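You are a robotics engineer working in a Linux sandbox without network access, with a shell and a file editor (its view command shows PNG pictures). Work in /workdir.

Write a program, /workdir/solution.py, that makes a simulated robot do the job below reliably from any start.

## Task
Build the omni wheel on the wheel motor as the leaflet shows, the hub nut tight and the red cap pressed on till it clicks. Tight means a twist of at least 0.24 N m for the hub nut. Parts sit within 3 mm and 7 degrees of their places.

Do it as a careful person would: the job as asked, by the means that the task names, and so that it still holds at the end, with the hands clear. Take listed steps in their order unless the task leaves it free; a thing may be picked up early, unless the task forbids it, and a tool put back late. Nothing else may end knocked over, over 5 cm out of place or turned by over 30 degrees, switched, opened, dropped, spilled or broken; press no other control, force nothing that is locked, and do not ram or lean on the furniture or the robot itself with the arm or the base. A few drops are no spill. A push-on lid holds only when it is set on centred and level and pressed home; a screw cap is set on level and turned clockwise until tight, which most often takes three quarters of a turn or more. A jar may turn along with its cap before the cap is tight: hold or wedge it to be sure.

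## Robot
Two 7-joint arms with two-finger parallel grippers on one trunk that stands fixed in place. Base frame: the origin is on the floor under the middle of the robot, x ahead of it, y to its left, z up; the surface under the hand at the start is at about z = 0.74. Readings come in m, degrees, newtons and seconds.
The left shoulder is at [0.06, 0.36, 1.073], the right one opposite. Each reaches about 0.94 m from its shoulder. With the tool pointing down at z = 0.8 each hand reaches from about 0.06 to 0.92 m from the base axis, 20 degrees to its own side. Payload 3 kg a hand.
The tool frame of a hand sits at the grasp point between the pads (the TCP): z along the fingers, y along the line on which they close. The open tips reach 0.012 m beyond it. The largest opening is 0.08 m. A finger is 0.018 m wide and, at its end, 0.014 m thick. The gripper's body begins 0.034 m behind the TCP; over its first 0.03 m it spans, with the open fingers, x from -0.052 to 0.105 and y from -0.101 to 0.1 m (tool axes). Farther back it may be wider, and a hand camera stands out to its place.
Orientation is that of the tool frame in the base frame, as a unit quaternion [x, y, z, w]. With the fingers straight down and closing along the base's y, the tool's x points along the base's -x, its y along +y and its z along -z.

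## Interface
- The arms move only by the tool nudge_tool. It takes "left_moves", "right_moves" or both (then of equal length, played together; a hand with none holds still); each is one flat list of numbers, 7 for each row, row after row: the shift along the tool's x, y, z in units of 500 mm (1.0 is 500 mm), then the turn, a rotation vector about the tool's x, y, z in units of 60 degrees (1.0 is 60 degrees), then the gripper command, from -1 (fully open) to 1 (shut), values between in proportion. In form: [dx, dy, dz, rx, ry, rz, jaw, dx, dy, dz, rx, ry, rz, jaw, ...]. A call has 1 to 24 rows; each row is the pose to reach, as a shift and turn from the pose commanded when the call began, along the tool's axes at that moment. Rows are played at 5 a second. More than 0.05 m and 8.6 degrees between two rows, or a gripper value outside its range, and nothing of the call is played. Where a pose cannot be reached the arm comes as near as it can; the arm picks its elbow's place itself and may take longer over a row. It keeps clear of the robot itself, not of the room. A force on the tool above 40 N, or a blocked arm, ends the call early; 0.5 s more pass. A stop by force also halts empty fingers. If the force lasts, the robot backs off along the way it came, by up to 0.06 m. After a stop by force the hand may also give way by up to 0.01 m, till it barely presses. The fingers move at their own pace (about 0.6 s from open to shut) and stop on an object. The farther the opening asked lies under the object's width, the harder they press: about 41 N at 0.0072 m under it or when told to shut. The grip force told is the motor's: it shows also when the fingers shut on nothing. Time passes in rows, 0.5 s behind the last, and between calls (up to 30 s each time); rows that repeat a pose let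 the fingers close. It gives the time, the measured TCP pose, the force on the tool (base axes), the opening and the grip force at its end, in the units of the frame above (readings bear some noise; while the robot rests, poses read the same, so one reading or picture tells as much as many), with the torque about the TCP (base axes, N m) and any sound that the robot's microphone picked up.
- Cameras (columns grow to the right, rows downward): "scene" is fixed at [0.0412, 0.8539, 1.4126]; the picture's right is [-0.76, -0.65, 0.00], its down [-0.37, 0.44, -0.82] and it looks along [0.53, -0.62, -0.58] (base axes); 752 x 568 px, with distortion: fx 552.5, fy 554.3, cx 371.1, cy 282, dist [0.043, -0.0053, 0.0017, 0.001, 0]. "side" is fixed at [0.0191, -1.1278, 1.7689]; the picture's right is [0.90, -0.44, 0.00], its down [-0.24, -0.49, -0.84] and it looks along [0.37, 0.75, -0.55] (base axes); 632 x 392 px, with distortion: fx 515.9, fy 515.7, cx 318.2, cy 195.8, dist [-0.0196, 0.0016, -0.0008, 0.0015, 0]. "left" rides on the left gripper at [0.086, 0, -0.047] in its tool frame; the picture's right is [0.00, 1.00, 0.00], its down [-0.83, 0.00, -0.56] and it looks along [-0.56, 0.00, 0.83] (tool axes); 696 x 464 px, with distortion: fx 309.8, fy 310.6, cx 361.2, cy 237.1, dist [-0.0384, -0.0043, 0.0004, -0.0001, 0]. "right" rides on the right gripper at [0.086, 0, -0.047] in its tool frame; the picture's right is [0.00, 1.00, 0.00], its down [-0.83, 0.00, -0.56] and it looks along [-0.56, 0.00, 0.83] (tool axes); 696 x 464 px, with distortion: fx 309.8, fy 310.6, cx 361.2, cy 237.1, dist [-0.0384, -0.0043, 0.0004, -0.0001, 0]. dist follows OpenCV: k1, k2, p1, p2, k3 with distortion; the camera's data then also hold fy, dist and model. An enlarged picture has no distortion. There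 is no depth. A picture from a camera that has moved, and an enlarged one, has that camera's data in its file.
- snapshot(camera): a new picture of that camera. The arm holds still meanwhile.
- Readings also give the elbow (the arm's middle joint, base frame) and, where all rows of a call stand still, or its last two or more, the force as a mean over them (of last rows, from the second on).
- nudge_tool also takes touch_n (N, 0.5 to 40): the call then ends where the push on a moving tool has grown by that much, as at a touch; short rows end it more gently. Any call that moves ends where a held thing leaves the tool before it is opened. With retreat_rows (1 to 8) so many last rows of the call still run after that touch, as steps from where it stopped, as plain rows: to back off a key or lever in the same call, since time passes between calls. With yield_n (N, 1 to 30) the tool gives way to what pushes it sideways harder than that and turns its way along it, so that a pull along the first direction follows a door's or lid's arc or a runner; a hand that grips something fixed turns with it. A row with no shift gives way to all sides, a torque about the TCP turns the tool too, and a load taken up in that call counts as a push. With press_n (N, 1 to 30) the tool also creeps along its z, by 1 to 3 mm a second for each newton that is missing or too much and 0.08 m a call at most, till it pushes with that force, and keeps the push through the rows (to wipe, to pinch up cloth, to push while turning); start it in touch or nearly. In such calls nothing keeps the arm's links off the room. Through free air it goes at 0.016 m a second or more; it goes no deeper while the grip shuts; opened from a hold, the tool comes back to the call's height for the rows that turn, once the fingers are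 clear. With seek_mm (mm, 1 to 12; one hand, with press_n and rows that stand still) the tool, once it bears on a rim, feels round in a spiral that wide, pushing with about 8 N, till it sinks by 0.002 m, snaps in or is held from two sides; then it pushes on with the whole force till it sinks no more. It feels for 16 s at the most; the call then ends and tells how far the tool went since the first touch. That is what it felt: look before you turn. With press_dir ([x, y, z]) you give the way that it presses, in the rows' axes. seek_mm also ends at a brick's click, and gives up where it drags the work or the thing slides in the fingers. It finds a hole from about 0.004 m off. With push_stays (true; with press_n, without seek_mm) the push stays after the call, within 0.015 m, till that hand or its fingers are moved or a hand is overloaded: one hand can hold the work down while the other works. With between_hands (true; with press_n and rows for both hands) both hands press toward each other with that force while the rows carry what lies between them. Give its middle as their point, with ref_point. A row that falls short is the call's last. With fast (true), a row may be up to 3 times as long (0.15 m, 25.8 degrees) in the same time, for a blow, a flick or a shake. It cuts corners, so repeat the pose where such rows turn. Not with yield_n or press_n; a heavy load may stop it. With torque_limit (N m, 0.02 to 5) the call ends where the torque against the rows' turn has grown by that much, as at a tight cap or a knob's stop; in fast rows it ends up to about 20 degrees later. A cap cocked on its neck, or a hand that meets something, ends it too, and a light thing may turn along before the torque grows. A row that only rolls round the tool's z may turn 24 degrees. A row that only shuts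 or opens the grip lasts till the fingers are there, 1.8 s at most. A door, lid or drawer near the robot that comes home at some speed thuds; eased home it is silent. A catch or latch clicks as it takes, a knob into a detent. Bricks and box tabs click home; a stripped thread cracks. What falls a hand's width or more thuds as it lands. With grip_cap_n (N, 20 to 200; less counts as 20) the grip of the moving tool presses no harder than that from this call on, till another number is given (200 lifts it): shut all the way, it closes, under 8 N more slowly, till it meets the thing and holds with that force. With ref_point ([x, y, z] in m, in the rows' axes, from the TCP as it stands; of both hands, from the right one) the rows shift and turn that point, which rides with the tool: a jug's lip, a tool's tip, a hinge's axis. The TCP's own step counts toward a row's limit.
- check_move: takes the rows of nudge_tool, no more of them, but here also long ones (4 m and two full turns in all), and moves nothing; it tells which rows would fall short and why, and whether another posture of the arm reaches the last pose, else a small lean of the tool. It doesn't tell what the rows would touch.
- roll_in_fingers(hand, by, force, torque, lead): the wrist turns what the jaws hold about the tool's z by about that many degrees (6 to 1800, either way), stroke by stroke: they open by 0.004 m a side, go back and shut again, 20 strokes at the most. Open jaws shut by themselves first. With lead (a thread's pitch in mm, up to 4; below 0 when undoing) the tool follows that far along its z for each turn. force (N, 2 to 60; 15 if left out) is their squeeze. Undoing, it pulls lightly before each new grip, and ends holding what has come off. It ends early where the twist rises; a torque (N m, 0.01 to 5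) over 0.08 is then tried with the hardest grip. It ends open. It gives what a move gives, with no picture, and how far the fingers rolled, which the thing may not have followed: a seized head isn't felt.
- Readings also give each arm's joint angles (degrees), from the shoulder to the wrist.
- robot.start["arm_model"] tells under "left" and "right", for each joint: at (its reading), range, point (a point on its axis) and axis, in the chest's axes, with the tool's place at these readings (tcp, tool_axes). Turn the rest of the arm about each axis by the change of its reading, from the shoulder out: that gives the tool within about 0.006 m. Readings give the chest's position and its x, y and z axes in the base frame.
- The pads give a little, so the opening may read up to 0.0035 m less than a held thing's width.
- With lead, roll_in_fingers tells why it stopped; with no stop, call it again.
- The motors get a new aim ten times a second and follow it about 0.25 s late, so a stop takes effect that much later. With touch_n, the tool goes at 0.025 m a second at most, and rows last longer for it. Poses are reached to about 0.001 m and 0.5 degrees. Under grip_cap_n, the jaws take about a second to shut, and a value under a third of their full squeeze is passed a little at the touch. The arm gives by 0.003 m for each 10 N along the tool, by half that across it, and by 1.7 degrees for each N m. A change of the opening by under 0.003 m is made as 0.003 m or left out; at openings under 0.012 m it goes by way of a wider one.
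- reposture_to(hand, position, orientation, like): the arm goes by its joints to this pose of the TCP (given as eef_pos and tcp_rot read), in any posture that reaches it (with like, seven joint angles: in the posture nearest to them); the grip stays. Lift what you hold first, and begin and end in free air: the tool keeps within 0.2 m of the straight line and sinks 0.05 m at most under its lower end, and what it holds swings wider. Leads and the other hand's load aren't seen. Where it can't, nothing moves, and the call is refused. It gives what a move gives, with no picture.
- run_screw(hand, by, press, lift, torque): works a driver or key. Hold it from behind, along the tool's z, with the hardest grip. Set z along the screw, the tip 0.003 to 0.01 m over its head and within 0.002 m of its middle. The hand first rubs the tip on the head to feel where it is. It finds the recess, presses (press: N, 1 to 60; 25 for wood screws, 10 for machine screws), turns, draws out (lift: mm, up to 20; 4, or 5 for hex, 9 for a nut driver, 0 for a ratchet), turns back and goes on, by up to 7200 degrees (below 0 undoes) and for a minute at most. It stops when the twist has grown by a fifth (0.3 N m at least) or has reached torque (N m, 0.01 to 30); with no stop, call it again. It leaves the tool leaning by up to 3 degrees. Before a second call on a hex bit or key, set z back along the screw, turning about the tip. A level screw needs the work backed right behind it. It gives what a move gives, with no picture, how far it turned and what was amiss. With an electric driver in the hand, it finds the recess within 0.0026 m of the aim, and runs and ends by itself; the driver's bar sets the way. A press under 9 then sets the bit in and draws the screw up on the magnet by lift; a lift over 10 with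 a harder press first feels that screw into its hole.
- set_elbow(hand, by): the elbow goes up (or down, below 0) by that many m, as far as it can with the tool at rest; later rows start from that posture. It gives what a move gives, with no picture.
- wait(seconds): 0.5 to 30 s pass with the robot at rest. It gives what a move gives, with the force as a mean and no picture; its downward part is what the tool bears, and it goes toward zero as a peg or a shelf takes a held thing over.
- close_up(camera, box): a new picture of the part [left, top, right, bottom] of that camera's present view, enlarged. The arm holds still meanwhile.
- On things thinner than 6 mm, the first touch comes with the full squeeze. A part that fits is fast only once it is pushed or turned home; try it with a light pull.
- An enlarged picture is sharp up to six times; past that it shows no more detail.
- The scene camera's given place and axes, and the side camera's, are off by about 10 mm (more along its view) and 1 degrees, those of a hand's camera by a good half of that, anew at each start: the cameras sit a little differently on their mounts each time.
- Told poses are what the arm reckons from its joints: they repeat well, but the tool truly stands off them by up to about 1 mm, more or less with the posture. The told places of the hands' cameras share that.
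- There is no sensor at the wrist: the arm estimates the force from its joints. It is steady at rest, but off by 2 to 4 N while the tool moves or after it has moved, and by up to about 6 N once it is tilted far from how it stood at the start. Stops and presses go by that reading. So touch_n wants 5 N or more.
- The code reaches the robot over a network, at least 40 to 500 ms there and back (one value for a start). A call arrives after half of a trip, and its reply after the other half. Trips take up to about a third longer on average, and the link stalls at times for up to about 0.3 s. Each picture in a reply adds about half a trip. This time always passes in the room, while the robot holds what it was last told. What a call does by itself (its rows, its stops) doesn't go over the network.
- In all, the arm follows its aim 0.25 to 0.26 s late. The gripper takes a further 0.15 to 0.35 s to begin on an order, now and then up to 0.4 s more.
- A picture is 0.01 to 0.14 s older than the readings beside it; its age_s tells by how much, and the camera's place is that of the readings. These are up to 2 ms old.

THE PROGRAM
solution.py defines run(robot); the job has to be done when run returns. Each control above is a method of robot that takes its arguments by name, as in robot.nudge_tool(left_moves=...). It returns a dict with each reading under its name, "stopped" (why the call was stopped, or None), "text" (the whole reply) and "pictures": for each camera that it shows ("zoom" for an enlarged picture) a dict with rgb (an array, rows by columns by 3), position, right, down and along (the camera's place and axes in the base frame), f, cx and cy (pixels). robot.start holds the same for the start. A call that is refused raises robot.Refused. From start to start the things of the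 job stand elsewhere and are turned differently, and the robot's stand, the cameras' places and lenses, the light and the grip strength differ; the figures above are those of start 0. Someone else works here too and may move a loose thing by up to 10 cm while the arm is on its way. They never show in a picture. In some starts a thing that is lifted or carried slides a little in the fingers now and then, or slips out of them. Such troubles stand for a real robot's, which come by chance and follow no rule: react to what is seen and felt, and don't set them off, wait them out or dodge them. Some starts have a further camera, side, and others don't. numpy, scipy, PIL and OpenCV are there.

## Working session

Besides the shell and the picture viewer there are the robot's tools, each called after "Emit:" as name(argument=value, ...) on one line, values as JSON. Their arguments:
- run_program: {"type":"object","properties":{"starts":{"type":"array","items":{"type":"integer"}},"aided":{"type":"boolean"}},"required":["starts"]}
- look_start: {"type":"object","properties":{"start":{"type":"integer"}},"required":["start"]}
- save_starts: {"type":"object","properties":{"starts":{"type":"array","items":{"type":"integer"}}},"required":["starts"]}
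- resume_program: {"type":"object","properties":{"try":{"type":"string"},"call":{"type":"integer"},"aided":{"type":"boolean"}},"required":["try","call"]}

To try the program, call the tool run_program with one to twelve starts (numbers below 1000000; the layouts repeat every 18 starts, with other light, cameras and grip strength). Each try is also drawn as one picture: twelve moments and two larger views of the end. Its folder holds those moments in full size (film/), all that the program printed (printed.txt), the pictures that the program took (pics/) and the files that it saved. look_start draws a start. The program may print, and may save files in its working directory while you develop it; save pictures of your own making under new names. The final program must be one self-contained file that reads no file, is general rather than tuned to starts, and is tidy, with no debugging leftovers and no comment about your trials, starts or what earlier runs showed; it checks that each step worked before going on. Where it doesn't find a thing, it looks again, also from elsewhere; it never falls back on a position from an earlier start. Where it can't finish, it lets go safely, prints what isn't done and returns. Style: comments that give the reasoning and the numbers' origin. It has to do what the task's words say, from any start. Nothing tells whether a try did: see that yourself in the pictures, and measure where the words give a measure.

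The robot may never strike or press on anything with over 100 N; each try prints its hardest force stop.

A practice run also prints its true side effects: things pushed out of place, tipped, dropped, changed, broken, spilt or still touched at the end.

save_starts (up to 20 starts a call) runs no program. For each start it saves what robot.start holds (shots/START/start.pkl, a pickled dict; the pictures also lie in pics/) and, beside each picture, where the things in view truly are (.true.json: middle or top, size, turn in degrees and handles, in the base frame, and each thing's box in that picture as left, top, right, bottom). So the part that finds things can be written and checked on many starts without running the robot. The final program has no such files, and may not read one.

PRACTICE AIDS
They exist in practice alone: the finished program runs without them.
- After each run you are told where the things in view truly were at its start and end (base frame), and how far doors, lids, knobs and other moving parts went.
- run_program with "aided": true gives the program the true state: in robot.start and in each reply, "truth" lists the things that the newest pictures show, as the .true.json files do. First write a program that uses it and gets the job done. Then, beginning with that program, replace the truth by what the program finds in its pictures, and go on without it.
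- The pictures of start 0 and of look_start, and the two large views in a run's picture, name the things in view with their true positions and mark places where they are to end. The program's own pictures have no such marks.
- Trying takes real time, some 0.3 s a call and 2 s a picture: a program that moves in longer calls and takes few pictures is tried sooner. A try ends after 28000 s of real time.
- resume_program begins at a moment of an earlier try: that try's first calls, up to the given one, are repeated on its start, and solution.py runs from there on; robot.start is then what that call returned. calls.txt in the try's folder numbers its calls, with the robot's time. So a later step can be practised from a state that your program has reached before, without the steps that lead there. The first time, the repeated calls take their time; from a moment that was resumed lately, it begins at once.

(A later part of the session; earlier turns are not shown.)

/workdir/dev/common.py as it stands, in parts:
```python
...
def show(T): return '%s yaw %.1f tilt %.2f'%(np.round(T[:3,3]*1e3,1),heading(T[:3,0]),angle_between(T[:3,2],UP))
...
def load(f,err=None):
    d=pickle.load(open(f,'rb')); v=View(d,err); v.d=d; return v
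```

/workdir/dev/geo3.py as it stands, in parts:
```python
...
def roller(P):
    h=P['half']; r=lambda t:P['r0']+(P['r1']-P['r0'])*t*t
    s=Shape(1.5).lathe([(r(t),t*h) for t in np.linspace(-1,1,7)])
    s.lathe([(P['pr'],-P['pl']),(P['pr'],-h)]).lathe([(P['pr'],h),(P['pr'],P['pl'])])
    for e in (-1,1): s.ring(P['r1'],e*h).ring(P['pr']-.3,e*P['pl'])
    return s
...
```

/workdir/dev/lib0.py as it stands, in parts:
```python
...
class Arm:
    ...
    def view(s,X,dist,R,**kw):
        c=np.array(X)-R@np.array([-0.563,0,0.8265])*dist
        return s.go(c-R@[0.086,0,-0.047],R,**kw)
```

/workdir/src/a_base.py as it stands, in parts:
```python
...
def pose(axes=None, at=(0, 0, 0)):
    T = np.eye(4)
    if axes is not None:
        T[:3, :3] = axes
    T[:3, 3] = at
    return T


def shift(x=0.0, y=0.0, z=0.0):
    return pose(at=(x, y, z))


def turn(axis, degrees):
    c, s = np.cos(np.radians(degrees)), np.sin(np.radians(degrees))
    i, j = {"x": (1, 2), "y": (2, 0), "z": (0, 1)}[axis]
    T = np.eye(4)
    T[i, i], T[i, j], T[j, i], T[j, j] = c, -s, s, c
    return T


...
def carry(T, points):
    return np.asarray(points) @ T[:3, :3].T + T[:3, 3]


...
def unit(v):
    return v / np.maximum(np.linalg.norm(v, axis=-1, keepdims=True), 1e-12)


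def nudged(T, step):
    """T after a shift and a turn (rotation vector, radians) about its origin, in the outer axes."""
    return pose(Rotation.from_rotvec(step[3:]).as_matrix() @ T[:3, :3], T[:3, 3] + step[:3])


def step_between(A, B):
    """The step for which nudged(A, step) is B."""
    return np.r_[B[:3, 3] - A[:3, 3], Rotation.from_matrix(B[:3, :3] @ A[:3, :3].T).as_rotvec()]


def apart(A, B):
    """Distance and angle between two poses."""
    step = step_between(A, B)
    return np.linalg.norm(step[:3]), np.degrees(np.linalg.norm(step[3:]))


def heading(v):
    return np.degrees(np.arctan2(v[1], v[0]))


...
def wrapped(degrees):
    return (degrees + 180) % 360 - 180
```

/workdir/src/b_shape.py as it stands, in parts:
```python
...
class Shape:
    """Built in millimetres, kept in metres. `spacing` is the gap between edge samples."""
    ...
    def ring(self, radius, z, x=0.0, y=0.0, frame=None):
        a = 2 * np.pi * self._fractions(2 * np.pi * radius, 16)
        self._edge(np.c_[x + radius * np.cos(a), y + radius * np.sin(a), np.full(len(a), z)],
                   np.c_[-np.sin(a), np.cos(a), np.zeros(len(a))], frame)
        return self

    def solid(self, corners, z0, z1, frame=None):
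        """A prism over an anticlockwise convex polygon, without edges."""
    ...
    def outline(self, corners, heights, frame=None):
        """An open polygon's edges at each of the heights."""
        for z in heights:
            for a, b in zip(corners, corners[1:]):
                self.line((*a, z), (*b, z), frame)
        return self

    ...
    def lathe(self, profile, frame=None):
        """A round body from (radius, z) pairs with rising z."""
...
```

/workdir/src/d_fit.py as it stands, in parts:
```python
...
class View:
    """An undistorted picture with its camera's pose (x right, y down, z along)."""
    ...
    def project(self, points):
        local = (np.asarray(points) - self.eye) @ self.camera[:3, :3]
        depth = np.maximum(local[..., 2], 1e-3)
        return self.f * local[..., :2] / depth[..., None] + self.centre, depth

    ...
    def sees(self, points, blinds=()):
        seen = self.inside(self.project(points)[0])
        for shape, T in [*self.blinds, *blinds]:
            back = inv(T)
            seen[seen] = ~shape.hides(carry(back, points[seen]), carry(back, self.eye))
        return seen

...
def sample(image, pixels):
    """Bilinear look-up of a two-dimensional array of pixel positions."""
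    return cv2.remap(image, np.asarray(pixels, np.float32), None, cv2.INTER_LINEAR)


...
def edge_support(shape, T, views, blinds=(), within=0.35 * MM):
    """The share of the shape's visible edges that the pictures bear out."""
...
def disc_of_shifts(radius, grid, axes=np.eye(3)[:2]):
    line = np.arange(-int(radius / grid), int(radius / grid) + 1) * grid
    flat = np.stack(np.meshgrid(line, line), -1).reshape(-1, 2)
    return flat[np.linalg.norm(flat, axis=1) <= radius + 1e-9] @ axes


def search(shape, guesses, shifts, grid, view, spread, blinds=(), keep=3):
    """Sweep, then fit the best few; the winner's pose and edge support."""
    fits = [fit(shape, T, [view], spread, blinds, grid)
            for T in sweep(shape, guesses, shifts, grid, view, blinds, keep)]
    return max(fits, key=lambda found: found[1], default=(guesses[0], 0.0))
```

View /workdir/dev/s.png

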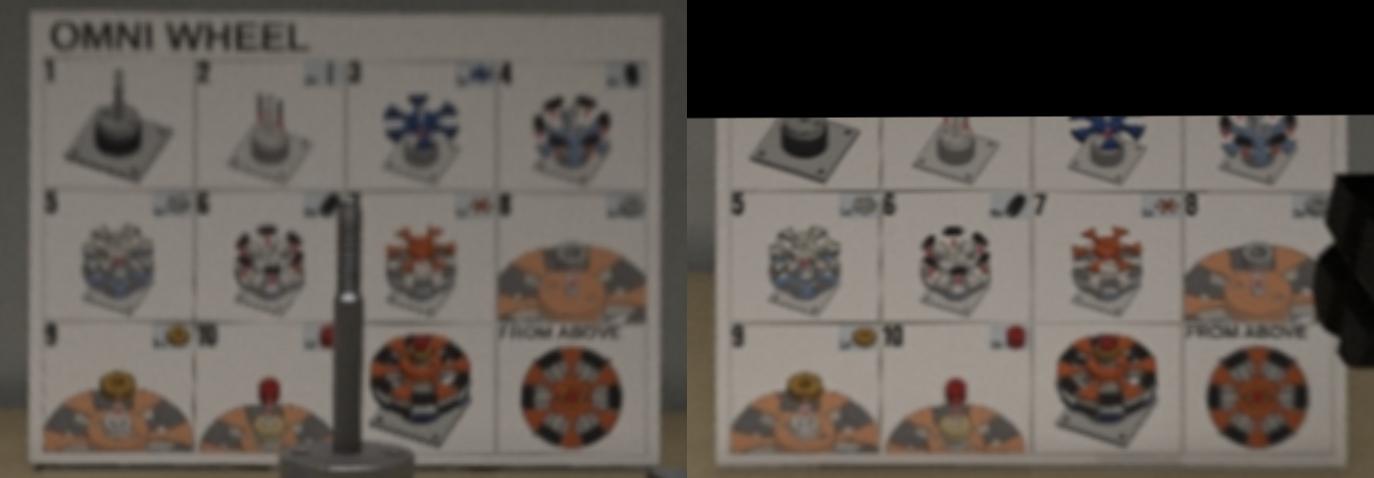

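```bash
cd /workdir; cat > src/c_parts.py <<'E'


# --------------------------------------------------------------------------
# The kit and the hand. Sizes in mm, triangulated from enlarged pictures.
# A thing's origin is the middle of its underside, z up; rollers and dowels
# have theirs in the centre, z along the axis. x runs through the dowel holes.
# --------------------------------------------------------------------------

FLANGE_TOP = 51.5
THREAD_START = 107.3
SHAFT_TOP = 138.0
DOWEL_RADIUS_ON_HUB = 19.0
DOWEL_HALF = 28.0
ROLLER_CIRCLE = 62.1    # from the shaft to a roller's axis
ROLLER_RADIUS = 11.0
PLATE_HEIGHT = {"blue plate": 11.7, "white plate": 21.7, "orange plate": 14.0}
FIRST_SPOKE = {"blue plate": 0, "white plate": 30, "orange plate": 30}  # of the top star, degrees from x
RING_HEIGHT = {"spacer": 9.0, "nut": 13.0, "cap": 20.0}
RING_WIDTH = {"spacer": 28.0, "nut": 33.5, "cap": 21.0}


def motor_shape():
    shape = Shape(2.5).box(-54.8, 54.8, -54.8, 54.8, 0, 8, edges_at=(0, 8))
    for x in (-44, 44):
        for y in (-44, 44):
            shape.ring(4, 8.6, x, y)
    shape.lathe([(31.8, 8), (31.8, 34)]).ring(31.8, 8)
    shape.lathe([(27.9, 37.8), (27.9, FLANGE_TOP)]).ring(27.9, 37.8).ring(27.9, FLANGE_TOP)
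    for side in (-1, 1):
        shape.ring(4.2, FLANGE_TOP, side * DOWEL_RADIUS_ON_HUB)
    shape.lathe([(6, FLANGE_TOP), (6, THREAD_START)]).ring(6, THREAD_START)
    return shape.lathe([(4.9, THREAD_START + 1), (4.9, SHAFT_TOP - 1)]).ring(3.8, SHAFT_TOP)


def add_star(shape, first, z0, z1, notched):
    """Six spokes: a 9 mm neck, then a head whose sides run along the 38 mm gap for a roller."""
    def by_gap(out, side):
        return tuple(carry(turn("z", 30), [out, -side, 0])[:2])

    def mirrored(corners):
        return [(x, -y) for x, y in corners]

    root, knee, corner, tip = (28.65, 4.47), by_gap(42.2, 19.2), by_gap(69.4, 19.2), (72.05, 0)
    notch = [by_gap(59.2, 19.2), by_gap(59.2, 24.9), by_gap(65, 24.9), by_gap(65, 19.2)] if notched else []
    for k in range(6):
        frame = turn("z", first + 60 * k)
        for corners, z in (([root, knee, corner, tip], z0), ([root, knee, *notch, corner, tip], z1)):
            shape.outline(corners, [z], frame).outline(mirrored(corners), [z], frame)
        shape.box(25, 50, -4.47, 4.47, z0, z1, frame=frame)
        shape.solid([*mirrored([knee, corner]), tip, corner, knee], z0, z1, frame)


def plate_shape(name):
    top = PLATE_HEIGHT[name]
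    shape = Shape().lathe([(29, 0), (29, top)]).ring(29, 0).ring(29, top).ring(6.4, top)
    for side in (-1, 1):
        shape.ring(4.5, top, side * DOWEL_RADIUS_ON_HUB)
    if name != "orange plate":  # a thick star with notches for the rollers' pins
        add_star(shape, FIRST_SPOKE[name], top - 11.7, top, True)
    if name != "blue plate":    # a thin star that closes the notches of the plate below
        add_star(shape, 0 if name == "white plate" else 30, 0, 4, False)
    return shape


def roller_shape():
    shape = Shape(1.2).lathe([(ROLLER_RADIUS - 2.3 * t * t, 18 * t) for t in np.linspace(-1, 1, 7)])
    shape.lathe([(2, -23.7), (2, -18)]).lathe([(2, 18), (2, 23.7)])
    return shape.ring(8.7, -18).ring(8.7, 18).ring(1.7, -23.9).ring(1.7, 23.9)


def dowel_shape():
    shape = Shape(1.2).lathe([(4, 1.2 - DOWEL_HALF), (4, DOWEL_HALF - 1.2)])
    for end in (-1, 1):
        shape.ring(4, end * (DOWEL_HALF - 1.2)).ring(2.9, end * DOWEL_HALF)
    return shape


def ring_shape(name, bore):
    radius, top = RING_WIDTH[name] / 2, RING_HEIGHT[name]
    return Shape(1.2).lathe([(radius, 0), (radius, top)]).ring(radius, 0.3).ring(radius, top - 0.2).ring(bore, top)


def cap_shape():
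    radius, top = RING_WIDTH["cap"] / 2, RING_HEIGHT["cap"]
    return Shape(1.2).lathe([(radius, 0), (radius, top - 3)]).ring(radius, 0.2).ring(radius - 0.6, top - 1.4)


def rack_shape():
    shape = Shape(4).box(-66, 66, -129.6, 129.6, 0, 4.8, edges_at=(0, 4.8))
    for x in (-56.2, -11.8, 11.8, 56.2):
        shape.box(x - 3, x + 3, -129.6, 129.6, 4.8, 20.5, edges_at=[20.5])
    return shape


def block_shape():
    return Shape().box(-42, 42, -20, 20, 0, 19.6, edges_at=(0, 4.2, 19.6)).ring(4.8, 19.6, -22).ring(4.8, 19.6, 22)


def leaflet_shape():
    """An A3 sheet at 60 degrees, with the wedge under it; the origin is at its foot, x behind."""
    shape = Shape(6).outline([(300, 210), (0, 210), (0, -210), (300, -210)], [0], shift(z=4 * MM) @ turn("y", -60))
    return shape.solid([(-2, 0), (165, 0), (155, 272)], -210, 210, turn("x", 90))


SHAPES = {"motor": motor_shape(), "rack": rack_shape(), "block": block_shape(), "leaflet": leaflet_shape(),
          "roller": roller_shape(), "dowel": dowel_shape(), "cap": cap_shape(),
          "spacer": ring_shape("spacer", 6.4), "nut": ring_shape("nut", 5.2),
          **{name: plate_shape(name) for name in PLATE_HEIGHT}}
RACK_PLACES = [shift(x * MM, (k - 2.5) * 42 * MM, 19.3 * MM) @ turn("y", 90) for k in range(6) for x in (-34, 34)]
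BLOCK_PLACES = [shift(x * MM, 0, (4 + DOWEL_HALF) * MM) for x in (-22, 22)]

# The hand camera's told pose in the tool frame.
CAMERA_MOUNT = shift(0.0858, 0, -0.0467) @ turn("y", -34.24) @ turn("z", 90)
FINGERTIP = 12.2 * MM  # beyond the TCP


def both_fingers(finger, opening):
    return Shape().add(finger, shift(y=opening / 2)).add(finger, turn("z", 180) @ shift(y=opening / 2))


def finger_solids(opening, margin=1.0):
    """What the fingers hide from a camera, in the tool frame."""
    across = pose(np.array([[0, 0, 1], [1, 0, 0], [0, 1, 0]]))  # polygons in (y, z), drawn out along x
    finger = Shape().box(-8.8 - margin, 8.8 + margin, -margin / 2, 14.5 + margin, -6 - margin, 12.2 + margin / 2)
    finger.solid([(7, -5), (17, -25), (17, -40), (28, -40), (28, -24), (17, -4)], -11, 11, across)
    return both_fingers(finger, opening)
E
cat > src/e_find.py <<'E'


# --------------------------------------------------------------------------
# Finding things on the bench by their hue
# --------------------------------------------------------------------------

# Hues are log(red / green) and log(blue / green), less the bench top's own. That takes
# out both the light and the camera's cast. The last number is how far a hue may stray.
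BENCH_HUE = (0.0, 0.0, 0.09)
GREY = (-0.09, 0.24, 0.11)
HUES = {"blue plate": (-0.55, 0.76, 0.25), "orange plate": (0.58, -0.57, 0.25),
        "nut": (0.17, -0.75, 0.28), "cap": (1.0, 0.12, 0.35)}

# Per thing: the height (mm) of the face that shows most, half its length and width (one
# number: a radius), and the turn after which it looks the same.
FOOTPRINTS = {"motor": (8, (55, 55), 180), "rack": (15, (64, 130), 180), "block": (16, (42, 20), 180),
              "blue plate": (10, (72,), 180), "white plate": (14, (72,), 180), "orange plate": (5, (72,), 180),
              "spacer": (8, (14,), 0), "nut": (9, (17,), 0), "cap": (12, (11,), 0)}
BENCH_GRID = 4 * MM
BENCH_X, BENCH_Y = np.arange(0.16, 1.1, BENCH_GRID), np.arange(-0.8, 0.9, BENCH_GRID)  # within the arms' reach


def hue_picture(view):
    log = np.log(cv2.GaussianBlur(view.rgb.astype(np.float32), (0, 0), 1.0) + 6)
    return log[..., ::2] - log[..., 1:2]


def bench_points(z):
    return np.stack(np.meshgrid(BENCH_X, BENCH_Y, [z], indexing="ij"), -1)[:, :, 0]


def bench_hue(view, bench_z):
    """The hue that most of the bench's middle has in this camera."""
    points = bench_points(bench_z)[::3, ::3].reshape(-1, 3)
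    points = points[(np.abs(points[:, 0] - 0.6) < 0.2) & (np.abs(points[:, 1] - 0.1) < 0.5)]
    return np.median(sample(hue_picture(view), view.project(points[view.sees(points)])[0][None])[0], axis=0)


def likeness(hues, model):
    """0..1, near 1 within the model's stray and near 0 beyond twice that."""
    return np.exp(-0.25 * (((hues - model[:2]) ** 2).sum(-1) / model[2] ** 2) ** 2).astype(np.float32)


def footprint(half, yaw, grown):
    reach = int((np.linalg.norm(half) + 20) * MM / BENCH_GRID)
    line = np.arange(-reach, reach + 1) * BENCH_GRID / MM
    flat = np.stack(np.meshgrid(line, line, indexing="ij"), -1) @ turn("z", yaw)[:2, :2]
    if len(half) == 1:
        return np.float32(np.linalg.norm(flat, axis=2) <= half[0] + grown)
    return np.float32((np.abs(flat) <= np.add(half, grown)).all(2))


def patches(view, hues, model, z, half, most=4):
    """Where a patch of this hue and size lies at height z, with other hues round it: (merit, x, y, yaw)."""
    points = bench_points(z)
    seen = view.sees(points[::2, ::2].reshape(-1, 3)).reshape(points[::2, ::2].shape[:2])
    seen = cv2.resize(np.float32(seen), points.shape[1::-1])
    own = sample(likeness(hues, model), view.project(points)[0]) * seen
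    yaws = [0] if len(half) == 1 else np.arange(0, 180, 7.5)
    merits = []
    for yaw in yaws:
        inner = footprint(half, yaw, 0)
        rim = footprint(half, yaw, 16) - footprint(half, yaw, 5)
        merits.append(cv2.filter2D(own, -1, inner / inner.sum())
                      * cv2.filter2D(0.5 + 0.5 * seen - own, -1, rim / rim.sum()) ** 2)
    merit, best_yaw = np.max(merits, axis=0), np.argmax(merits, axis=0)
    found = []
    while len(found) < most and merit.max() > 0.1:
        cell = np.unravel_index(merit.argmax(), merit.shape)
        found.append((float(merit[cell]), *points[cell][:2], yaws[best_yaw[cell]]))
        merit[np.linalg.norm(points - points[cell], axis=2) < (max(half) + 8) * MM] = 0
    return found


def candidates(name, view, hues, bench_z):
    """Rough poses of the thing standing on the bench, with their merits."""
    height, half, _ = FOOTPRINTS[name]
    return [(merit, shift(x, y, bench_z) @ turn("z", yaw))
            for merit, x, y, yaw in patches(view, hues, HUES.get(name, GREY), bench_z + height * MM, half)]


def pin_down(name, shape, rough, view, radius, spread, blinds=()):
    """Search round a rough pose on the bench, through all turns that its footprint leaves open."""
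    _, half, period = FOOTPRINTS[name]
    if len(half) == 1:
        yaws = np.arange(0, 60, 3) if period else [0]
    else:
        yaws = np.arange(-12, 13, 3) if name != "rack" else np.arange(-6, 7, 1.5)
    grid = (1.5 if max(half) < 30 else 2.5) * MM
    T, support = search(shape, [rough @ turn("z", yaw) for yaw in yaws], disc_of_shifts(radius, grid), grid,
                        view, spread, blinds)
    # A star repeats every 60 degrees and the motor's foot every 90; the two dowel holes settle it.
    if name in PLATE_HEIGHT or name == "motor":
        holes = Shape(1.0)
        for side in (-1, 1):
            holes.ring(4.4, PLATE_HEIGHT.get(name, FLANGE_TOP), side * DOWEL_RADIUS_ON_HUB)
        T = max((T @ turn("z", yaw) for yaw in ((0, 90) if name == "motor" else (0, 60, 120))),
                key=lambda T: edge_support(holes, T, [view], within=0.8 * MM))
        T, support = fit(shape, T, [view], spread, blinds)
    return T, support
E
cat > dev/t.py <<'E'
exec(open('/workdir/dev/common.py').read())
FULL=dict(SHAPES)
FULL['rack']=Shape().add(SHAPES['rack'],np.eye(4))
for T in RACK_PLACES: FULL['rack'].add(SHAPES['roller'],T,False)
for s in range(18):
    d=pickle.load(open(f'shots/{s}/start.pkl','rb'))
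    t0=time.time(); best={}
    for h in ('left','right'):
        v=View(d['pictures'][h]); v.blinds=[(finger_solids(.08,8),v.told@inv(CAMERA_MOUNT))]
        hues=hue_picture(v)-bench_hue(v,.74)
        for name in FOOTPRINTS:
            for m,T in candidates(name,v,hues,.74): best.setdefault(name,[]).append((m,T,v))
    print('start',s,'%.1f'%(time.time()-t0))
    for name in ('motor','block','spacer','nut','cap') if s>1 else FOOTPRINTS:
        c=sorted(best.get(name,[]),key=lambda x:-x[0])
        print('  ',name,' | '.join('%.2f %d %d'%(m,T[0,3]*1e3,T[1,3]*1e3) for m,T,v in c[:4]))
E
python3 dev/t.py
```

```text
start 0 2.3
   motor 0.95 720 192 | 0.92 716 192 | 0.43 832 -35 | 0.41 628 608
   rack 0.95 580 -59 | 0.93 580 -71 | 0.38 708 192 | 0.38 724 220
   block 0.91 820 -27 | 0.87 820 -23 | 0.51 916 -708 | 0.51 948 0
   blue plate 0.44 700 388 | 0.24 868 -800 | 0.23 820 -683 | 0.23 556 -539
   white plate 0.72 716 188 | 0.71 716 184 | 0.52 596 592 | 0.43 556 16
   orange plate 0.22 884 508 | 0.14 928 464
   spacer 0.91 796 -159 | 0.84 796 -163 | 0.60 1056 -371 | 0.58 924 -683
   nut 0.84 740 68 | 0.84 740 72 | 0.31 892 -716 | 0.30 904 -623
   cap 0.96 780 272 | 0.45 796 -756 | 0.37 992 240 | 0.35 1064 192
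start 1 2.3
   motor 0.99 616 -11 | 0.42 628 -15 | 0.41 748 -335 | 0.36 736 -359
   rack 0.92 604 -275 | 0.50 604 -275 | 0.39 616 -87 | 0.36 632 56
   block 0.81 732 -343 | 0.79 728 -355 | 0.55 1096 -503 | 0.53 1096 -567
   blue plate 0.20 544 -772 | 0.18 464 -760 | 0.16 624 -772 | 0.12 700 -800
   white plate 0.73 620 -11 | 0.41 600 -355 | 0.40 608 -191 | 0.34 604 -195
   orange plate 0.43 736 244 | 0.11 800 292 | 0.11 724 324 | 0.10 808 208
   spacer 0.89 848 -291 | 0.80 852 -275 | 0.60 976 -551 | 0.52 544 312
   nut 0.87 704 72 | 0.24 912 152 | 0.14 744 260 | 0.14 728 236
   cap 0.63 960 -7 | 0.60 904 40 | 0.40 952 -79 | 0.37 932 112
start 2 2.0
   motor 0.99 668 140 | 0.89 660 128 | 0.43 584 480 | 0.38 708 -139
   block 0.95 712 -139 | 0.92 712 -127 | 0.53 1036 -443 | 0.52 932 -27
   spacer 0.89 772 32 | 0.85 776 48 | 0.63 996 -415 | 0.59 872 -728
   nut 0.88 820 164 | 0.86 828 180 | 0.38 844 -772 | 0.36 844 -736
   cap 0.94 680 0 | 0.94 680 -15 | 0.55 728 -800 | 0.45 1016 176
start 3 2.2
   motor 0.95 568 44 | 0.54 560 24 | 0.41 556 456 | 0.40 704 -159
   block 0.87 692 -167 | 0.75 704 -151 | 0.55 836 -95 | 0.49 932 -503
   spacer 0.85 596 160 | 0.60 892 -507 | 0.59 568 540 | 0.51 820 220
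   nut 0.90 604 -51 | 0.90 596 -67 | 0.34 748 -772 | 0.20 908 264
   cap 0.99 428 36 | 0.59 968 116 | 0.58 892 156 | 0.50 956 40
start 4 2.3
   motor 0.99 660 48 | 0.83 660 48 | 0.44 816 -267 | 0.44 652 456
   block 0.86 792 -259 | 0.76 796 -267 | 0.52 936 -203 | 0.47 920 -207
   spacer 0.94 800 -47 | 0.88 796 -47 | 0.62 1016 -519 | 0.47 920 208
   nut 0.91 840 -167 | 0.89 836 -163 | 0.26 852 -776 | 0.23 940 132
   cap 0.90 764 112 | 0.80 764 112 | 0.38 752 96 | 0.38 944 24
start 5 2.2
   motor 0.93 616 40 | 0.75 616 44 | 0.41 692 -291 | 0.41 512 444
   block 0.85 680 -295 | 0.72 680 -291 | 0.52 1096 288 | 0.48 888 -203
   spacer 0.93 744 -83 | 0.93 736 -79 | 0.63 960 -519 | 0.58 516 500
   nut 0.90 752 -207 | 0.89 744 -203 | 0.27 796 -772 | 0.26 952 132
   cap 0.95 708 48 | 0.82 704 48 | 0.60 1012 -43 | 0.57 944 20
start 6 2.1
   motor 0.65 568 172 | 0.65 568 188 | 0.41 752 -139 | 0.40 912 -23
   block 0.97 752 -139 | 0.83 740 -127 | 0.55 940 -375 | 0.49 876 -55
   spacer 0.87 668 -127 | 0.86 656 -115 | 0.57 896 -383 | 0.49 768 -700
   nut 0.25 788 -744 | 0.24 760 -643 | 0.20 796 -623 | 0.19 768 -619
   cap 0.96 708 212 | 0.87 708 196 | 0.53 892 168 | 0.46 844 220
start 7 2.1
   motor 0.94 712 44 | 0.79 720 52 | 0.44 608 484 | 0.43 776 -143
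   block 0.93 756 -147 | 0.75 760 -147 | 0.51 1092 -543 | 0.46 996 -155
   spacer 0.90 760 -263 | 0.85 768 -267 | 0.51 1072 -503 | 0.50 940 136
   nut 0.88 800 220 | 0.83 800 232 | 0.31 912 -800 | 0.18 784 212
   cap 0.89 820 56 | 0.79 824 60 | 0.46 1012 64 | 0.40 1080 12
start 8 2.2
   motor 0.99 560 36 | 0.49 564 48 | 0.42 1096 -503 | 0.39 784 -131
   block 0.99 636 -223 | 0.89 632 -227 | 0.55 948 -539 | 0.54 808 -319
   spacer 0.59 904 -543 | 0.47 880 -211 | 0.47 876 -123 | 0.45 732 -247
   nut 0.92 664 100 | 0.83 660 84 | 0.41 856 -800 | 0.39 900 -800
   cap 0.97 668 -7 | 0.95 672 4 | 0.41 812 -83 | 0.39 764 -19
start 9 2.3
   motor 0.94 668 140 | 0.68 656 136 | 0.42 748 -143 | 0.41 496 484
   block 0.94 740 -143 | 0.82 748 -135 | 0.49 1040 -407 | 0.46 904 -63
   spacer 0.87 880 -159 | 0.63 996 -407 | 0.56 868 -720 | 0.51 892 252
   nut 0.89 788 156 | 0.87 800 164 | 0.41 852 -675 | 0.34 840 -768
   cap 0.94 676 288 | 0.71 724 -800 | 0.47 964 180 | 0.46 1044 128
start 10 2.6
   motor 0.97 720 44 | 0.74 724 44 | 0.42 588 424 | 0.42 824 -143
   block 0.82 808 -151 | 0.75 808 -143 | 0.44 1072 -511 | 0.44 964 -171
   spacer 0.91 772 -227 | 0.90 768 -235 | 0.53 580 496 | 0.52 948 140
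   nut 0.87 816 108 | 0.85 812 108 | 0.25 888 -756 | 0.21 796 92
   cap 0.95 580 -7 | 0.93 580 -7 | 0.46 1096 8 | 0.39 1016 64
start 11 2.2
   motor 0.97 604 88 | 0.93 612 92 | 0.49 1096 -147 | 0.41 964 -139
   block 0.91 728 -91 | 0.87 736 -91 | 0.50 856 -139 | 0.49 1088 -55
   spacer 0.91 792 52 | 0.89 800 52 | 0.58 1096 -51 | 0.46 1048 -23
   nut 0.30 1072 -800 | 0.27 484 124 | 0.23 796 -712 | 0.21 792 -740
   cap 0.92 588 192 | 0.67 592 184 | 0.38 912 88 | 0.37 972 28
start 12 2.1
   motor 0.99 620 48 | 0.52 620 16 | 0.42 532 -147 | 0.41 584 440
   block 0.90 820 -211 | 0.88 828 -183 | 0.57 968 -519 | 0.49 924 -95
   spacer 0.90 680 -163 | 0.87 684 -143 | 0.61 944 -523 | 0.57 576 516
   nut 0.25 796 -772 | 0.20 796 -800 | 0.20 836 -760 | 0.17 888 -768
   cap 0.98 676 -43 | 0.95 672 -67 | 0.39 952 124 | 0.39 904 168
start 13 2.2
   motor 0.64 576 84 | 0.39 688 -187 | 0.34 704 -179 | 0.33 512 -79
   block 0.88 680 -187 | 0.87 676 -175 | 0.56 952 -467 | 0.47 584 40
   spacer 0.86 696 -279 | 0.67 772 -800 | 0.56 908 -475 | 0.55 1096 256
   nut 0.86 724 184 | 0.25 752 -800 | 0.24 760 -736 | 0.23 852 288
   cap 0.95 624 -39 | 0.94 624 -31 | 0.57 904 140 | 0.48 848 184
start 14 2.3
   motor 0.93 672 188 | 0.68 664 184 | 0.46 1028 32 | 0.46 820 -107
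   block 0.97 796 -103 | 0.60 804 -99 | 0.49 1036 -355 | 0.44 576 -71
   spacer 0.94 836 152 | 0.86 848 156 | 0.57 760 272 | 0.55 992 -359
   nut 0.78 752 -251 | 0.41 768 -247 | 0.33 880 -800 | 0.32 1096 -768
   cap 0.95 820 64 | 0.90 828 68 | 0.47 752 -756 | 0.45 984 236
start 15 2.2
   motor 0.99 608 88 | 0.51 612 88 | 0.39 964 -91 | 0.38 732 -227
   block 0.94 732 -235 | 0.85 724 -243 | 0.54 932 -175 | 0.46 540 528
   spacer 0.89 776 -23 | 0.87 772 -39 | 0.57 948 -459 | 0.53 816 -776
   nut 0.80 760 252 | 0.31 804 -724 | 0.20 792 -772 | 0.18 848 -708
   cap 0.98 596 -23 | 0.94 600 -11 | 0.42 960 164 | 0.41 904 168
start 16 2.3
   motor 0.91 616 36 | 0.68 616 32 | 0.44 760 -303 | 0.38 1092 -523
   block 0.78 736 -303 | 0.47 708 -299 | 0.43 888 -219 | 0.41 880 156
   spacer 0.92 700 172 | 0.54 828 72 | 0.51 868 184 | 0.50 976 -515
   nut 0.88 764 -31 | 0.26 908 116 | 0.18 912 176 | 0.17 740 -23
   cap 0.94 588 128 | 0.56 908 8 | 0.53 992 -39 | 0.46 984 -111
start 17 2.1
   motor 0.66 572 188 | 0.43 932 80 | 0.42 572 52 | 0.42 720 -23
   block 0.95 724 -11 | 0.81 720 -11 | 0.52 900 -3 | 0.49 932 -359
   spacer 0.94 776 -219 | 0.84 780 -211 | 0.52 992 192 | 0.51 892 -367
   nut 0.81 684 296 | 0.30 764 -607 | 0.19 960 -619 | 0.17 756 -631
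   cap 0.97 728 232 | 0.87 732 228 | 0.48 892 228 | 0.46 836 276
```

```bash
cd /workdir; cat > src/f_arm.py <<'E'


# --------------------------------------------------------------------------
# The arms
# --------------------------------------------------------------------------

FINGERS_DOWN = turn("y", 180)  # the camera is then on the robot's side
WIDE_OPEN = 0.08
ROW_SHIFT, ROW_TURN = 0.04, 8.0  # a little under the 0.05 m and 8.6 degrees that a row may have
ROWS_A_CALL = 24
GIVE = np.array([0.15, 0.15, 0.3]) * MM  # of the arm, for each newton along the tool's axes


class Trouble(Exception):
    """A step did not go as planned; the text says what was seen or felt."""


def hand_pose(at, yaw=0.0, pitch=0.0, roll=0.0):
    """Fingers down and turned by yaw. A pitch over 0 leans the wrist away from the camera's side."""
    return shift(*at) @ turn("z", yaw) @ turn("x", roll) @ turn("y", pitch) @ FINGERS_DOWN


def lean_and_yaw(T):
    """A tool pose as a lean (rotation vector) of a hand that points down with some yaw."""
    axis = np.cross(-UP, T[:3, 2])
    lean = unit(axis) * np.arctan2(np.linalg.norm(axis), -T[2, 2])
    return lean, heading(-Rotation.from_rotvec(-lean).apply(T[:3, 0].copy()))


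class Joints:
    """An arm's kinematics, for many postures at once."""

    def __init__(self, model, chest):
        self.rest = np.radians(model["at"])
        self.low, self.high = np.radians(model["range"]).T
        self.points = carry(chest, model["point"])
        self.axes = unit(np.array(model["axis"]) @ chest[:3, :3].T)
        axes = Rotation.from_matrix(np.array(model["tool_axes"]).T).as_matrix()
        self.tool = chest @ pose(axes, model["tcp"])

    def forward(self, q):
        """Tool poses, Jacobians and the joints' places."""
        T = np.tile(np.eye(4), (len(q), 1, 1))
        points, axes = [], []
        for point, axis, angle in zip(self.points, self.axes, (q - self.rest).T):
            points.append(T[:, :3, :3] @ point + T[:, :3, 3])
            axes.append(T[:, :3, :3] @ axis)
            hinge = np.tile(np.eye(4), (len(q), 1, 1))
            hinge[:, :3, :3] = Rotation.from_rotvec(angle[:, None] * axis).as_matrix()
            hinge[:, :3, 3] = point - hinge[:, :3, :3] @ point
            T = T @ hinge
        T, points, axes = T @ self.tool, np.stack(points, 1), np.stack(axes, 1)
        jacobian = np.concatenate([np.cross(axes, T[:, None, :3, 3] - points), axes], 2)
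        return T, jacobian.transpose(0, 2, 1), points

    def follow(self, q, paths):
        """Track paths (way, step, 4, 4) by least joint motion, as the arm roughly does.

        Gives each way's strain: 0 is easy, and it grows near a joint's end, near a
        stretched or lined-up posture, and steeply where a pose is missed."""
        q, strain = np.tile(q, (len(paths), 1)), np.zeros(len(paths))
        weights = np.array([1, 1, 1, 0.3, 0.3, 0.3])  # a radian counts like 0.3 m
        for goal in paths.transpose(1, 0, 2, 3):
            for _ in range(4):
                T, jacobian, _ = self.forward(q)
                twist = Rotation.from_matrix(goal[:, :3, :3] @ T[:, :3, :3].transpose(0, 2, 1)).as_rotvec()
                miss = np.c_[goal[:, :3, 3] - T[:, :3, 3], twist] * weights
                room = np.degrees(np.minimum(q - self.low, self.high - q))
                jacobian = jacobian * weights[:, None]
                eased = jacobian.transpose(0, 2, 1) * np.clip(room / 25, 0.1, 1)[:, :, None]
                step = eased @ np.linalg.solve(jacobian @ eased + 1e-4 * np.eye(6), miss[:, :, None])
                q = np.clip(q + step[:, :, 0].clip(-0.3, 0.3), self.low, self.high)
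            agility = np.linalg.svd(jacobian, compute_uv=False)[:, -1]
            strain = np.maximum(strain, (np.clip(1 - room / 20, 0, 1) ** 2).sum(1)
                                + np.clip(1 - agility / 0.09, 0, 1) ** 2 + np.linalg.norm(miss, axis=1) / 0.004)
        return strain


class Arm:
    """One arm: its last readings, and the pose it was told, from which a call's rows count."""

    def __init__(self, robot, side):
        self.robot, self.side = robot, side
        self.outward = 1 if side == "left" else -1
        chest = pose(np.array(robot.start["chest axes"]).T, robot.start["chest position"])
        self.joints = Joints(robot.start["arm_model"][side], chest)
        self.shoulder = self.joints.points[0]
        self.read(robot.start)
        self.aim, self.jaw = self.tool, self.opening
        self.mount_error = np.eye(4)  # of the camera, against its told pose
        self.bench_hue = None

    def read(self, reply):
        def value(name):
            return np.array(reply[f"{self.side}_{name}"], float)

        self.tool = pose(Rotation.from_quat(value("tcp_rot")).as_matrix(), value("eef_pos"))
        self.force, self.moment = value("contact_force"), value("moment")
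        self.opening, self.squeeze = float(value("opening")), float(value("gripper_force"))
        self.angles = np.radians(value("joint angles"))
        self.text = reply["text"]

    def bearing(self, point):
        return heading(np.asarray(point) - self.shoulder)

    def wound_yaw(self, T):
        """Lean and yaw, the yaw within the one turn that the wrist's last joint covers."""
        lean, yaw = lean_and_yaw(T)
        middle = self.bearing(T[:3, 3] - 0.2 * T[:3, 2]) - 45 * self.outward
        return lean, middle + wrapped(yaw - middle)

    def between(self, A, B, fractions):
        """Poses on the straight way from A to B, turning the way round that the wrist allows."""
        (lean_a, yaw_a), (lean_b, yaw_b) = self.wound_yaw(A), self.wound_yaw(B)
        t = np.asarray(fractions)[:, None]
        poses = np.tile(np.eye(4), (len(t), 1, 1))
        yaws = Rotation.from_rotvec(np.radians(yaw_a + t * (yaw_b - yaw_a)) * UP)
        poses[:, :3, :3] = (Rotation.from_rotvec(lean_a + t * (lean_b - lean_a)) * yaws).as_matrix()
        poses = poses @ FINGERS_DOWN
        poses[:, :3, 3] = A[:3, 3] + t * (B[:3, 3] - A[:3, 3])
        return poses

    def rows_between(self, A, B, step=ROW_SHIFT):
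        (lean_a, yaw_a), (lean_b, yaw_b) = self.wound_yaw(A), self.wound_yaw(B)
        tip, spin = np.degrees(np.linalg.norm(lean_b - lean_a)), abs(yaw_b - yaw_a)
        count = int(max(apart(A, B)[0] / step, np.hypot(tip, spin + 0.4 * tip) / ROW_TURN)) + 1
        return list(self.between(A, B, np.arange(1, count + 1) / count))

    def strain(self, routes):
        """The strain of each route (a list of poses, all equally long) from where the arm is."""
        steps = np.arange(1, 13) / 12
        return self.joints.follow(self.angles, np.array([
            np.concatenate([self.between(A, B, steps) for A, B in zip([self.tool, *route], route)])
            for route in routes]))

    def moves(self, poses, jaws):
        rows = []
        for T, jaw in zip(poses, jaws):
            step = step_between(np.eye(4), inv(self.aim) @ T)
            rows += [*(step[:3] / 0.5), *(np.degrees(step[3:]) / 60), np.clip(1 - 2 * jaw / WIDE_OPEN, -1, 1)]
        return {f"{self.side}_moves": [float(number) for number in rows]}

    def reaches(self, route):
        """The robot's own verdict on a route."""
        each = ROWS_A_CALL // len(route)
        poses = [T for A, B in zip([self.aim, *route], route)
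                 for T in self.between(A, B, np.arange(1, each + 1) / each)]
        return "fall short" not in self.robot.check_move(**self.moves(poses, [self.jaw] * len(poses)))["text"]

    def play(self, poses, jaws=None, **options):
        """Play rows, in as many calls as it takes. Gives why the robot stopped, or None."""
        jaws = [self.jaw] * len(poses) if jaws is None else jaws
        for first in range(0, len(poses), ROWS_A_CALL):
            rows = slice(first, first + ROWS_A_CALL)
            reply = self.robot.nudge_tool(**self.moves(poses[rows], jaws[rows]), **options)
            self.read(reply)
            self.aim, self.jaw = poses[rows][-1], jaws[rows][-1]
            distance, angle = apart(self.aim, self.tool)
            slack = 2 * MM + GIVE[2] * np.linalg.norm(self.force)
            if reply["stopped"] or "press_n" in options or distance > slack or angle > 1.5:
                self.aim = self.tool
                return reply["stopped"] or (None if "press_n" in options else "the arm fell short")
            if np.linalg.norm(self.force) < 6:  # in free air the readings correct the reckoned aim bit by bit
                self.aim = nudged(self.aim, 0.3 * step_between(self.aim, self.tool))
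        return None

    def go(self, *route, jaw=None, step=ROW_SHIFT):
        """Through free air, from pose to pose."""
        self.jaw = self.jaw if jaw is None else jaw
        stopped = self.play([T for A, B in zip([self.aim, *route], route) for T in self.rows_between(A, B, step)])
        if stopped:
            raise Trouble(f"the {self.side} arm stopped on its way: {stopped}")

    def set_jaw(self, opening, **options):
        self.play([self.aim] * 2, [opening] * 2, **options)

    def rest(self, seconds=0.5):
        self.read(self.robot.wait(seconds=seconds))

    def camera_at(self, T):
        return T @ CAMERA_MOUNT @ self.mount_error

    def looking_at(self, point, distance, yaw, pitch=0.0, roll=0.0):
        """The tool pose that has the point in the middle of the picture."""
        T = hand_pose((0, 0, 0), yaw, pitch, roll)
        return shift(*(point - carry(self.camera_at(T), [0, 0, distance]))) @ T

    def picture(self, points=None):
        """A picture from this hand: the whole view, or the part round the points, enlarged."""
        if points is None:
            picture = self.robot.snapshot(camera=self.side)["pictures"][self.side]
        else:
            lens = self.robot.start["pictures"][self.side]
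            size = np.array(lens["rgb"].shape[1::-1])
            local = carry(inv(self.camera_at(self.tool)), points)
            flat = (local[:, :2] / local[:, 2:].clip(0.01)).clip(-1.5, 1.5)
            flat *= 1 + lens["dist"][0] * (flat ** 2).sum(1, keepdims=True)
            pixels = (flat * lens["f"] + [lens["cx"], lens["cy"]]).clip(0, size)
            half = size * np.clip((np.ptp(pixels, axis=0) / size).max(), 1 / 6, 0.98) / 2  # sharp up to six times
            middle = ((pixels.min(0) + pixels.max(0)) / 2).clip(half, size - half)
            box = [int(edge) for edge in (*(middle - half), *(middle + half))]
            picture = self.robot.close_up(camera=self.side, box=box)["pictures"]["zoom"]
        view = View(picture, self.mount_error)
        view.tool = view.told @ inv(CAMERA_MOUNT)
        view.blinds = [(finger_solids(self.opening), view.tool)]
        return view


def ball(centre, radius):
    """A few points that span a ball, to say what a picture should show."""
    return np.asarray(centre) + radius * np.r_[np.eye(3), -np.eye(3)]
E
cat > dev/feas.py <<'E'
exec(open('/workdir/dev/common.py').read())
MOT=[(716,190),(616,-11),(664,134),(566,38),(660,48),(616,42),(568,180),(716,48),(560,40),(662,138),(722,44),(608,90),(620,40),(574,86),(668,186),(610,88),(616,34),(570,188)]
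class Rb: pass
for pitch in (25,36):
  print('pitch',pitch)
  for s in range(18):
    rb=Rb(); rb.start=pickle.load(open(f'shots/{s}/start.pkl','rb'))
    th=json.load(open(f'shots/{s}/pics/000_side.true.json'))['things']+json.load(open(f'shots/{s}/pics/000_scene.true.json'))['things']+json.load(open(f'shots/{s}/pics/000_right.true.json'))['things']
    ro={tuple(t['centre']):t['yaw'] for t in th if 'roller' in t['name']}
    M=shift(MOT[s][0]*MM,MOT[s][1]*MM,.8)
    line='%2d'%s
    for side in ('left','right'):
        A=Arm(rb,side)
        st=A.strain([[hand_pose(c,y+f,pitch)] for c,y in sorted(ro.items(),key=lambda k:-k[0][1]) for f in (0,180)]).reshape(-1,2)
        sl=A.strain([[hand_pose(carry(M@turn('z',a),[.062,0,0]),a+90+f,pitch)] for a in range(0,360,30) for f in (0,180)]).reshape(-1,2)
        f=lambda st:''.join('X' if v>1.5 else str(min(9,int(v*10))) for v in st)
        line+='  %s pick %s %s place %s'%(side[0],f(st[:,0]),f(st[:,1]),f(sl.min(1)))
    print(line)
E
time python3 dev/feas.py
```

```text
pitch 25
 0  l pick 0000000050X4 000000000000 place 000000000000  r pick 000000000000 141523221211 place XXXX4041000X
 1  l pick XXXXXXXXXXXX 0000042XXXXX place 000000000000  r pick 000000000000 524242424242 place 000000000000
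 2  l pick 00000010X0X4 000000000000 place 000000000000  r pick 000000000000 112345493929 place 4XX000100002
 3  l pick 0060X3XXXXXX 00000000X2XX place 000000000000  r pick 000000000000 39363636395X place 000000000000
 4  l pick XXXXXXXXXXXX 0010X1XXXXXX place 020000000000  r pick 000000000000 010101010101 place 020002000009
 5  l pick 0001050X2XXX 200000000000 place 000000000000  r pick 000000000000 101122233445 place 000000000004
 6  l pick 0000001090X2 000000000000 place 000000000000  r pick 000000000000 112344975X5X place 312000000000
 7  l pick 10X0X4XXXXXX 00000000X0XX place 090000000002  r pick 000000000000 141312121212 place 2X4002000009
 8  l pick 000000000000 000000000000 place 000000000000  r pick 000000000000 49494X4X4X3X place 000000000000
 9  l pick 030X0X1X3XXX 201000000000 place 000000000000  r pick 000000000000 000000112336 place 4XX000100001
10  l pick XXXXXXXXXXXX 000000020X0X place 0X0000010003  r pick 000000000000 000011324365 place 3X5001000009
11  l pick 000000030X1X 211000000000 place 000000000000  r pick 000000000000 000011232436 place 000000000000
12  l pick 00010X1XXXXX 000000000000 place 000000000000  r pick 000000000000 2234465X99XX place 000000000004
13  l pick 000000000108 211000000000 place 000000000000  r pick 000000000000 101122334354 place 000000000000
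14  l pick 000000000000 643211010000 place 000000000000  r pick 000000000000 000000112233 place XXXX00300000
15  l pick 0X2XXXXXXXXX 00000000000X place 000000000000  r pick 000000000000 1021325494X3 place 000000000001
16  l pick 000000X4XXXX 00000011XXXX place 000000000000  r pick 000000000000 XXXXXXXXXXXX place 000000000003
17  l pick 000000000002 633110000000 place 000000000000  r pick 000000000000 000000102123 place 324000100000
pitch 36
 0  l pick 00000030X1XX 000000000000 place 002300001300  r pick 201000000000 969X9X9X8X8X place XXXX10010009
 1  l pick XXXXXXXXXXXX 0000010XXXXX place 00500000X000  r pick 000000000000 X8X8X8X9X9X9 place 000130000039
 2  l pick 000020X0X3XX 000000000000 place 001000000200  r pick 000000000000 223253X4X8XX place 0XX000000005
 3  l pick 50X1XXXXXXXX 00000000X1XX place 000000000000  r pick 000000000000 XXXXXXXXXXXX place 000020000003
 4  l pick XXXXXXXXXXXX 0000X0XXXXXX place 053100005000  r pick 402020101020 3X3X3X392828 place 030019000119
 5  l pick 090X1X5XXXXX 332110000000 place 021000001000  r pick 000000000000 111122324353 place 000023000029
 6  l pick 000010X0X2XX 000000000000 place 000000000000  r pick 000000000000 11224364X5X9 place 012000000030
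 7  l pick X0X3XXXXXXXX 0000000050X9 place 091200042002  r pick 000000000000 7X7X7X7X6X6X place 1X200900000X
 8  l pick 000000000000 000000000000 place 000000000000  r pick 000000000000 XXXXXXXXXXXX place 000020000002
 9  l pick 0X1X4XXXXXXX 955331100000 place 001000000200  r pick 000000000000 000000111222 place 0XX000000004
10  l pick XXXXXXXXXXXX 20100000040X place 0X0200091005  r pick 020000000000 000111222334 place 1X2005000009
11  l pick 01030X0X3XXX 442211000000 place 000000000000  r pick 000000000000 000011112223 place 000030000022
12  l pick 050X2XXXXXXX 000000000000 place 031000001000  r pick 000000000000 222334456X9X place 000023000009
13  l pick 000000020X1X 232111000000 place 000000000000  r pick 000000000000 111122324353 place 000041000015
14  l pick 000000000010 433222110100 place 001000000100  r pick 901000000000 000000112232 place XXX300000000
15  l pick XXXXXXXXXXXX 100000000002 place 000000000000  r pick 000000000000 11122334485X place 000022000017
16  l pick 000100XXXXXX 00000022XXXX place 031000001000  r pick 000000000000 XXXXXXXXXXXX place 00003200003X
17  l pick 00000001090X 563422111000 place 000000000000  r pick 070100000000 000000111122 place 024001000020
real	0m3.782s
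user	0m3.852s
sys	0m0.076s
```

```bash
cd /workdir; df -h . | tail -1; cat > dev/rec.py <<'E'

# ---- practice recorder (not part of the final program)
import pickle as _pk, time as _tm, traceback as _tb
class _Rec:
    def __init__(s, robot):
        s._r=robot; s.start=robot.start; s.Refused=robot.Refused; s.log=[('start',{},s._strip(robot.start))]; s.n=0; s.real={}
    def _strip(s,r):
        r=dict(r); r['pictures']={c:{k:v for k,v in p.items() if k!='rgb'} for c,p in r['pictures'].items()}; return r
    def __getattr__(s,name):
        f=getattr(s._r,name)
        def call(**kw):
            s.n+=1; t=_tm.time()
            try: r=f(**kw)
            except s.Refused as e:
                s.log.append((name,kw,str(e))); raise
            a=s.real.setdefault(name,[0,0]); a[0]+=1; a[1]=round(a[1]+_tm.time()-t,1)
            s.log.append((name,kw,s._strip(r))); return r
        return call
_run=run
def run(robot):
    global REC
    REC=_Rec(robot); t=_tm.time()
    try: _run(REC)
    finally:
        _pk.dump(REC.log,open('log.pkl','wb')); print('real %.0f'%(_tm.time()-t),REC.real)
E
cat > dev/main_cal.py <<'E'
def run(robot):
    import pickle
    arms=[Arm(robot,s) for s in ('left','right')]
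    meta=[]
    def pic(A,tag,pts=None):
        v=A.picture(pts); meta.append(dict(n=robot.n,tag=tag,side=A.side,tool=A.tool,opening=A.opening,q=A.angles)); return v
    best={}
    for A in arms: A.go(hand_pose((0.36,0.55*A.outward,1.1),20*A.outward))
    for A in arms:
        A.go(hand_pose((0.42,0.08+0.24*A.outward,1.15),0,8))
        v=pic(A,'survey'); v.blinds=[(finger_solids(.08,8),v.tool)]
        hues=hue_picture(v)-bench_hue(v,.74)
        for name in FOOTPRINTS:
            for m,T in candidates(name,v,hues,.74): best.setdefault(name,[]).append((m,T))
        A.go(hand_pose((0.36,0.55*A.outward,1.1),20*A.outward))
    best={k:max(c,key=lambda x:x[0])[1] for k,c in best.items()}
    M=best['motor'][:3,3]
    for A in arms:
        b=A.bearing(M)
        for k,(yaw,pitch) in enumerate([(0,-10),(-55,0),(0,20),(55,0)]):
            opts=[A.looking_at(M+[0,0,.06],d,b+yaw*f,pitch-dp) for d,f,dp in [(.27,1,0),(.27,1,12),(.3,.7,20),(.33,.5,25)]]
            st=A.strain([[T] for T in opts]); T=opts[int(np.argmin(st+.1*np.arange(4)))]
            print(A.side,st.round(2),A.reaches([T]))
            A.go(T); A.rest(); print(np.degrees(A.angles).round(), (step_between(T,A.tool)[:3]*1e3).round(1))
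            pic(A,'motor',np.r_[ball(M,.085)[[0,1,3,4]],ball(M+[0,0,.138],.015)])
            if k in (1,2): pic(A,'fingers',carry(A.tool,[[0,-.062,0],[0,.062,0]]))
            if k==2:
                A.set_jaw(.022); A.rest(); pic(A,'fingers',carry(A.tool,[[0,-.035,0],[0,.035,0]])); A.set_jaw(.08)
        if A.side=='left':
            for name in ('nut','cap'):
                X=best[name][:3,3]+[0,0,.008]
                for pitch in (0,):
                    T=A.looking_at(X,.3,A.bearing(X),pitch)
                    if A.strain([[T]])[0]<.5: A.go(T); pic(A,name,ball(X,.03))
        A.go(hand_pose((0.36,0.55*A.outward,1.1),20*A.outward)); print(np.degrees(A.angles).round())
        r=robot.set_elbow(hand=A.side,by=0.1); A.read(r); print(np.degrees(A.angles).round(), r['text'][-200:] if A.side=='left' else '')
    pickle.dump((meta,best),open('meta.pkl','wb'))
E
cat src/*.py dev/main_cal.py dev/rec.py > solution.py
```

```text
/dev/vda        252G  1.6G   80G   2% /
```

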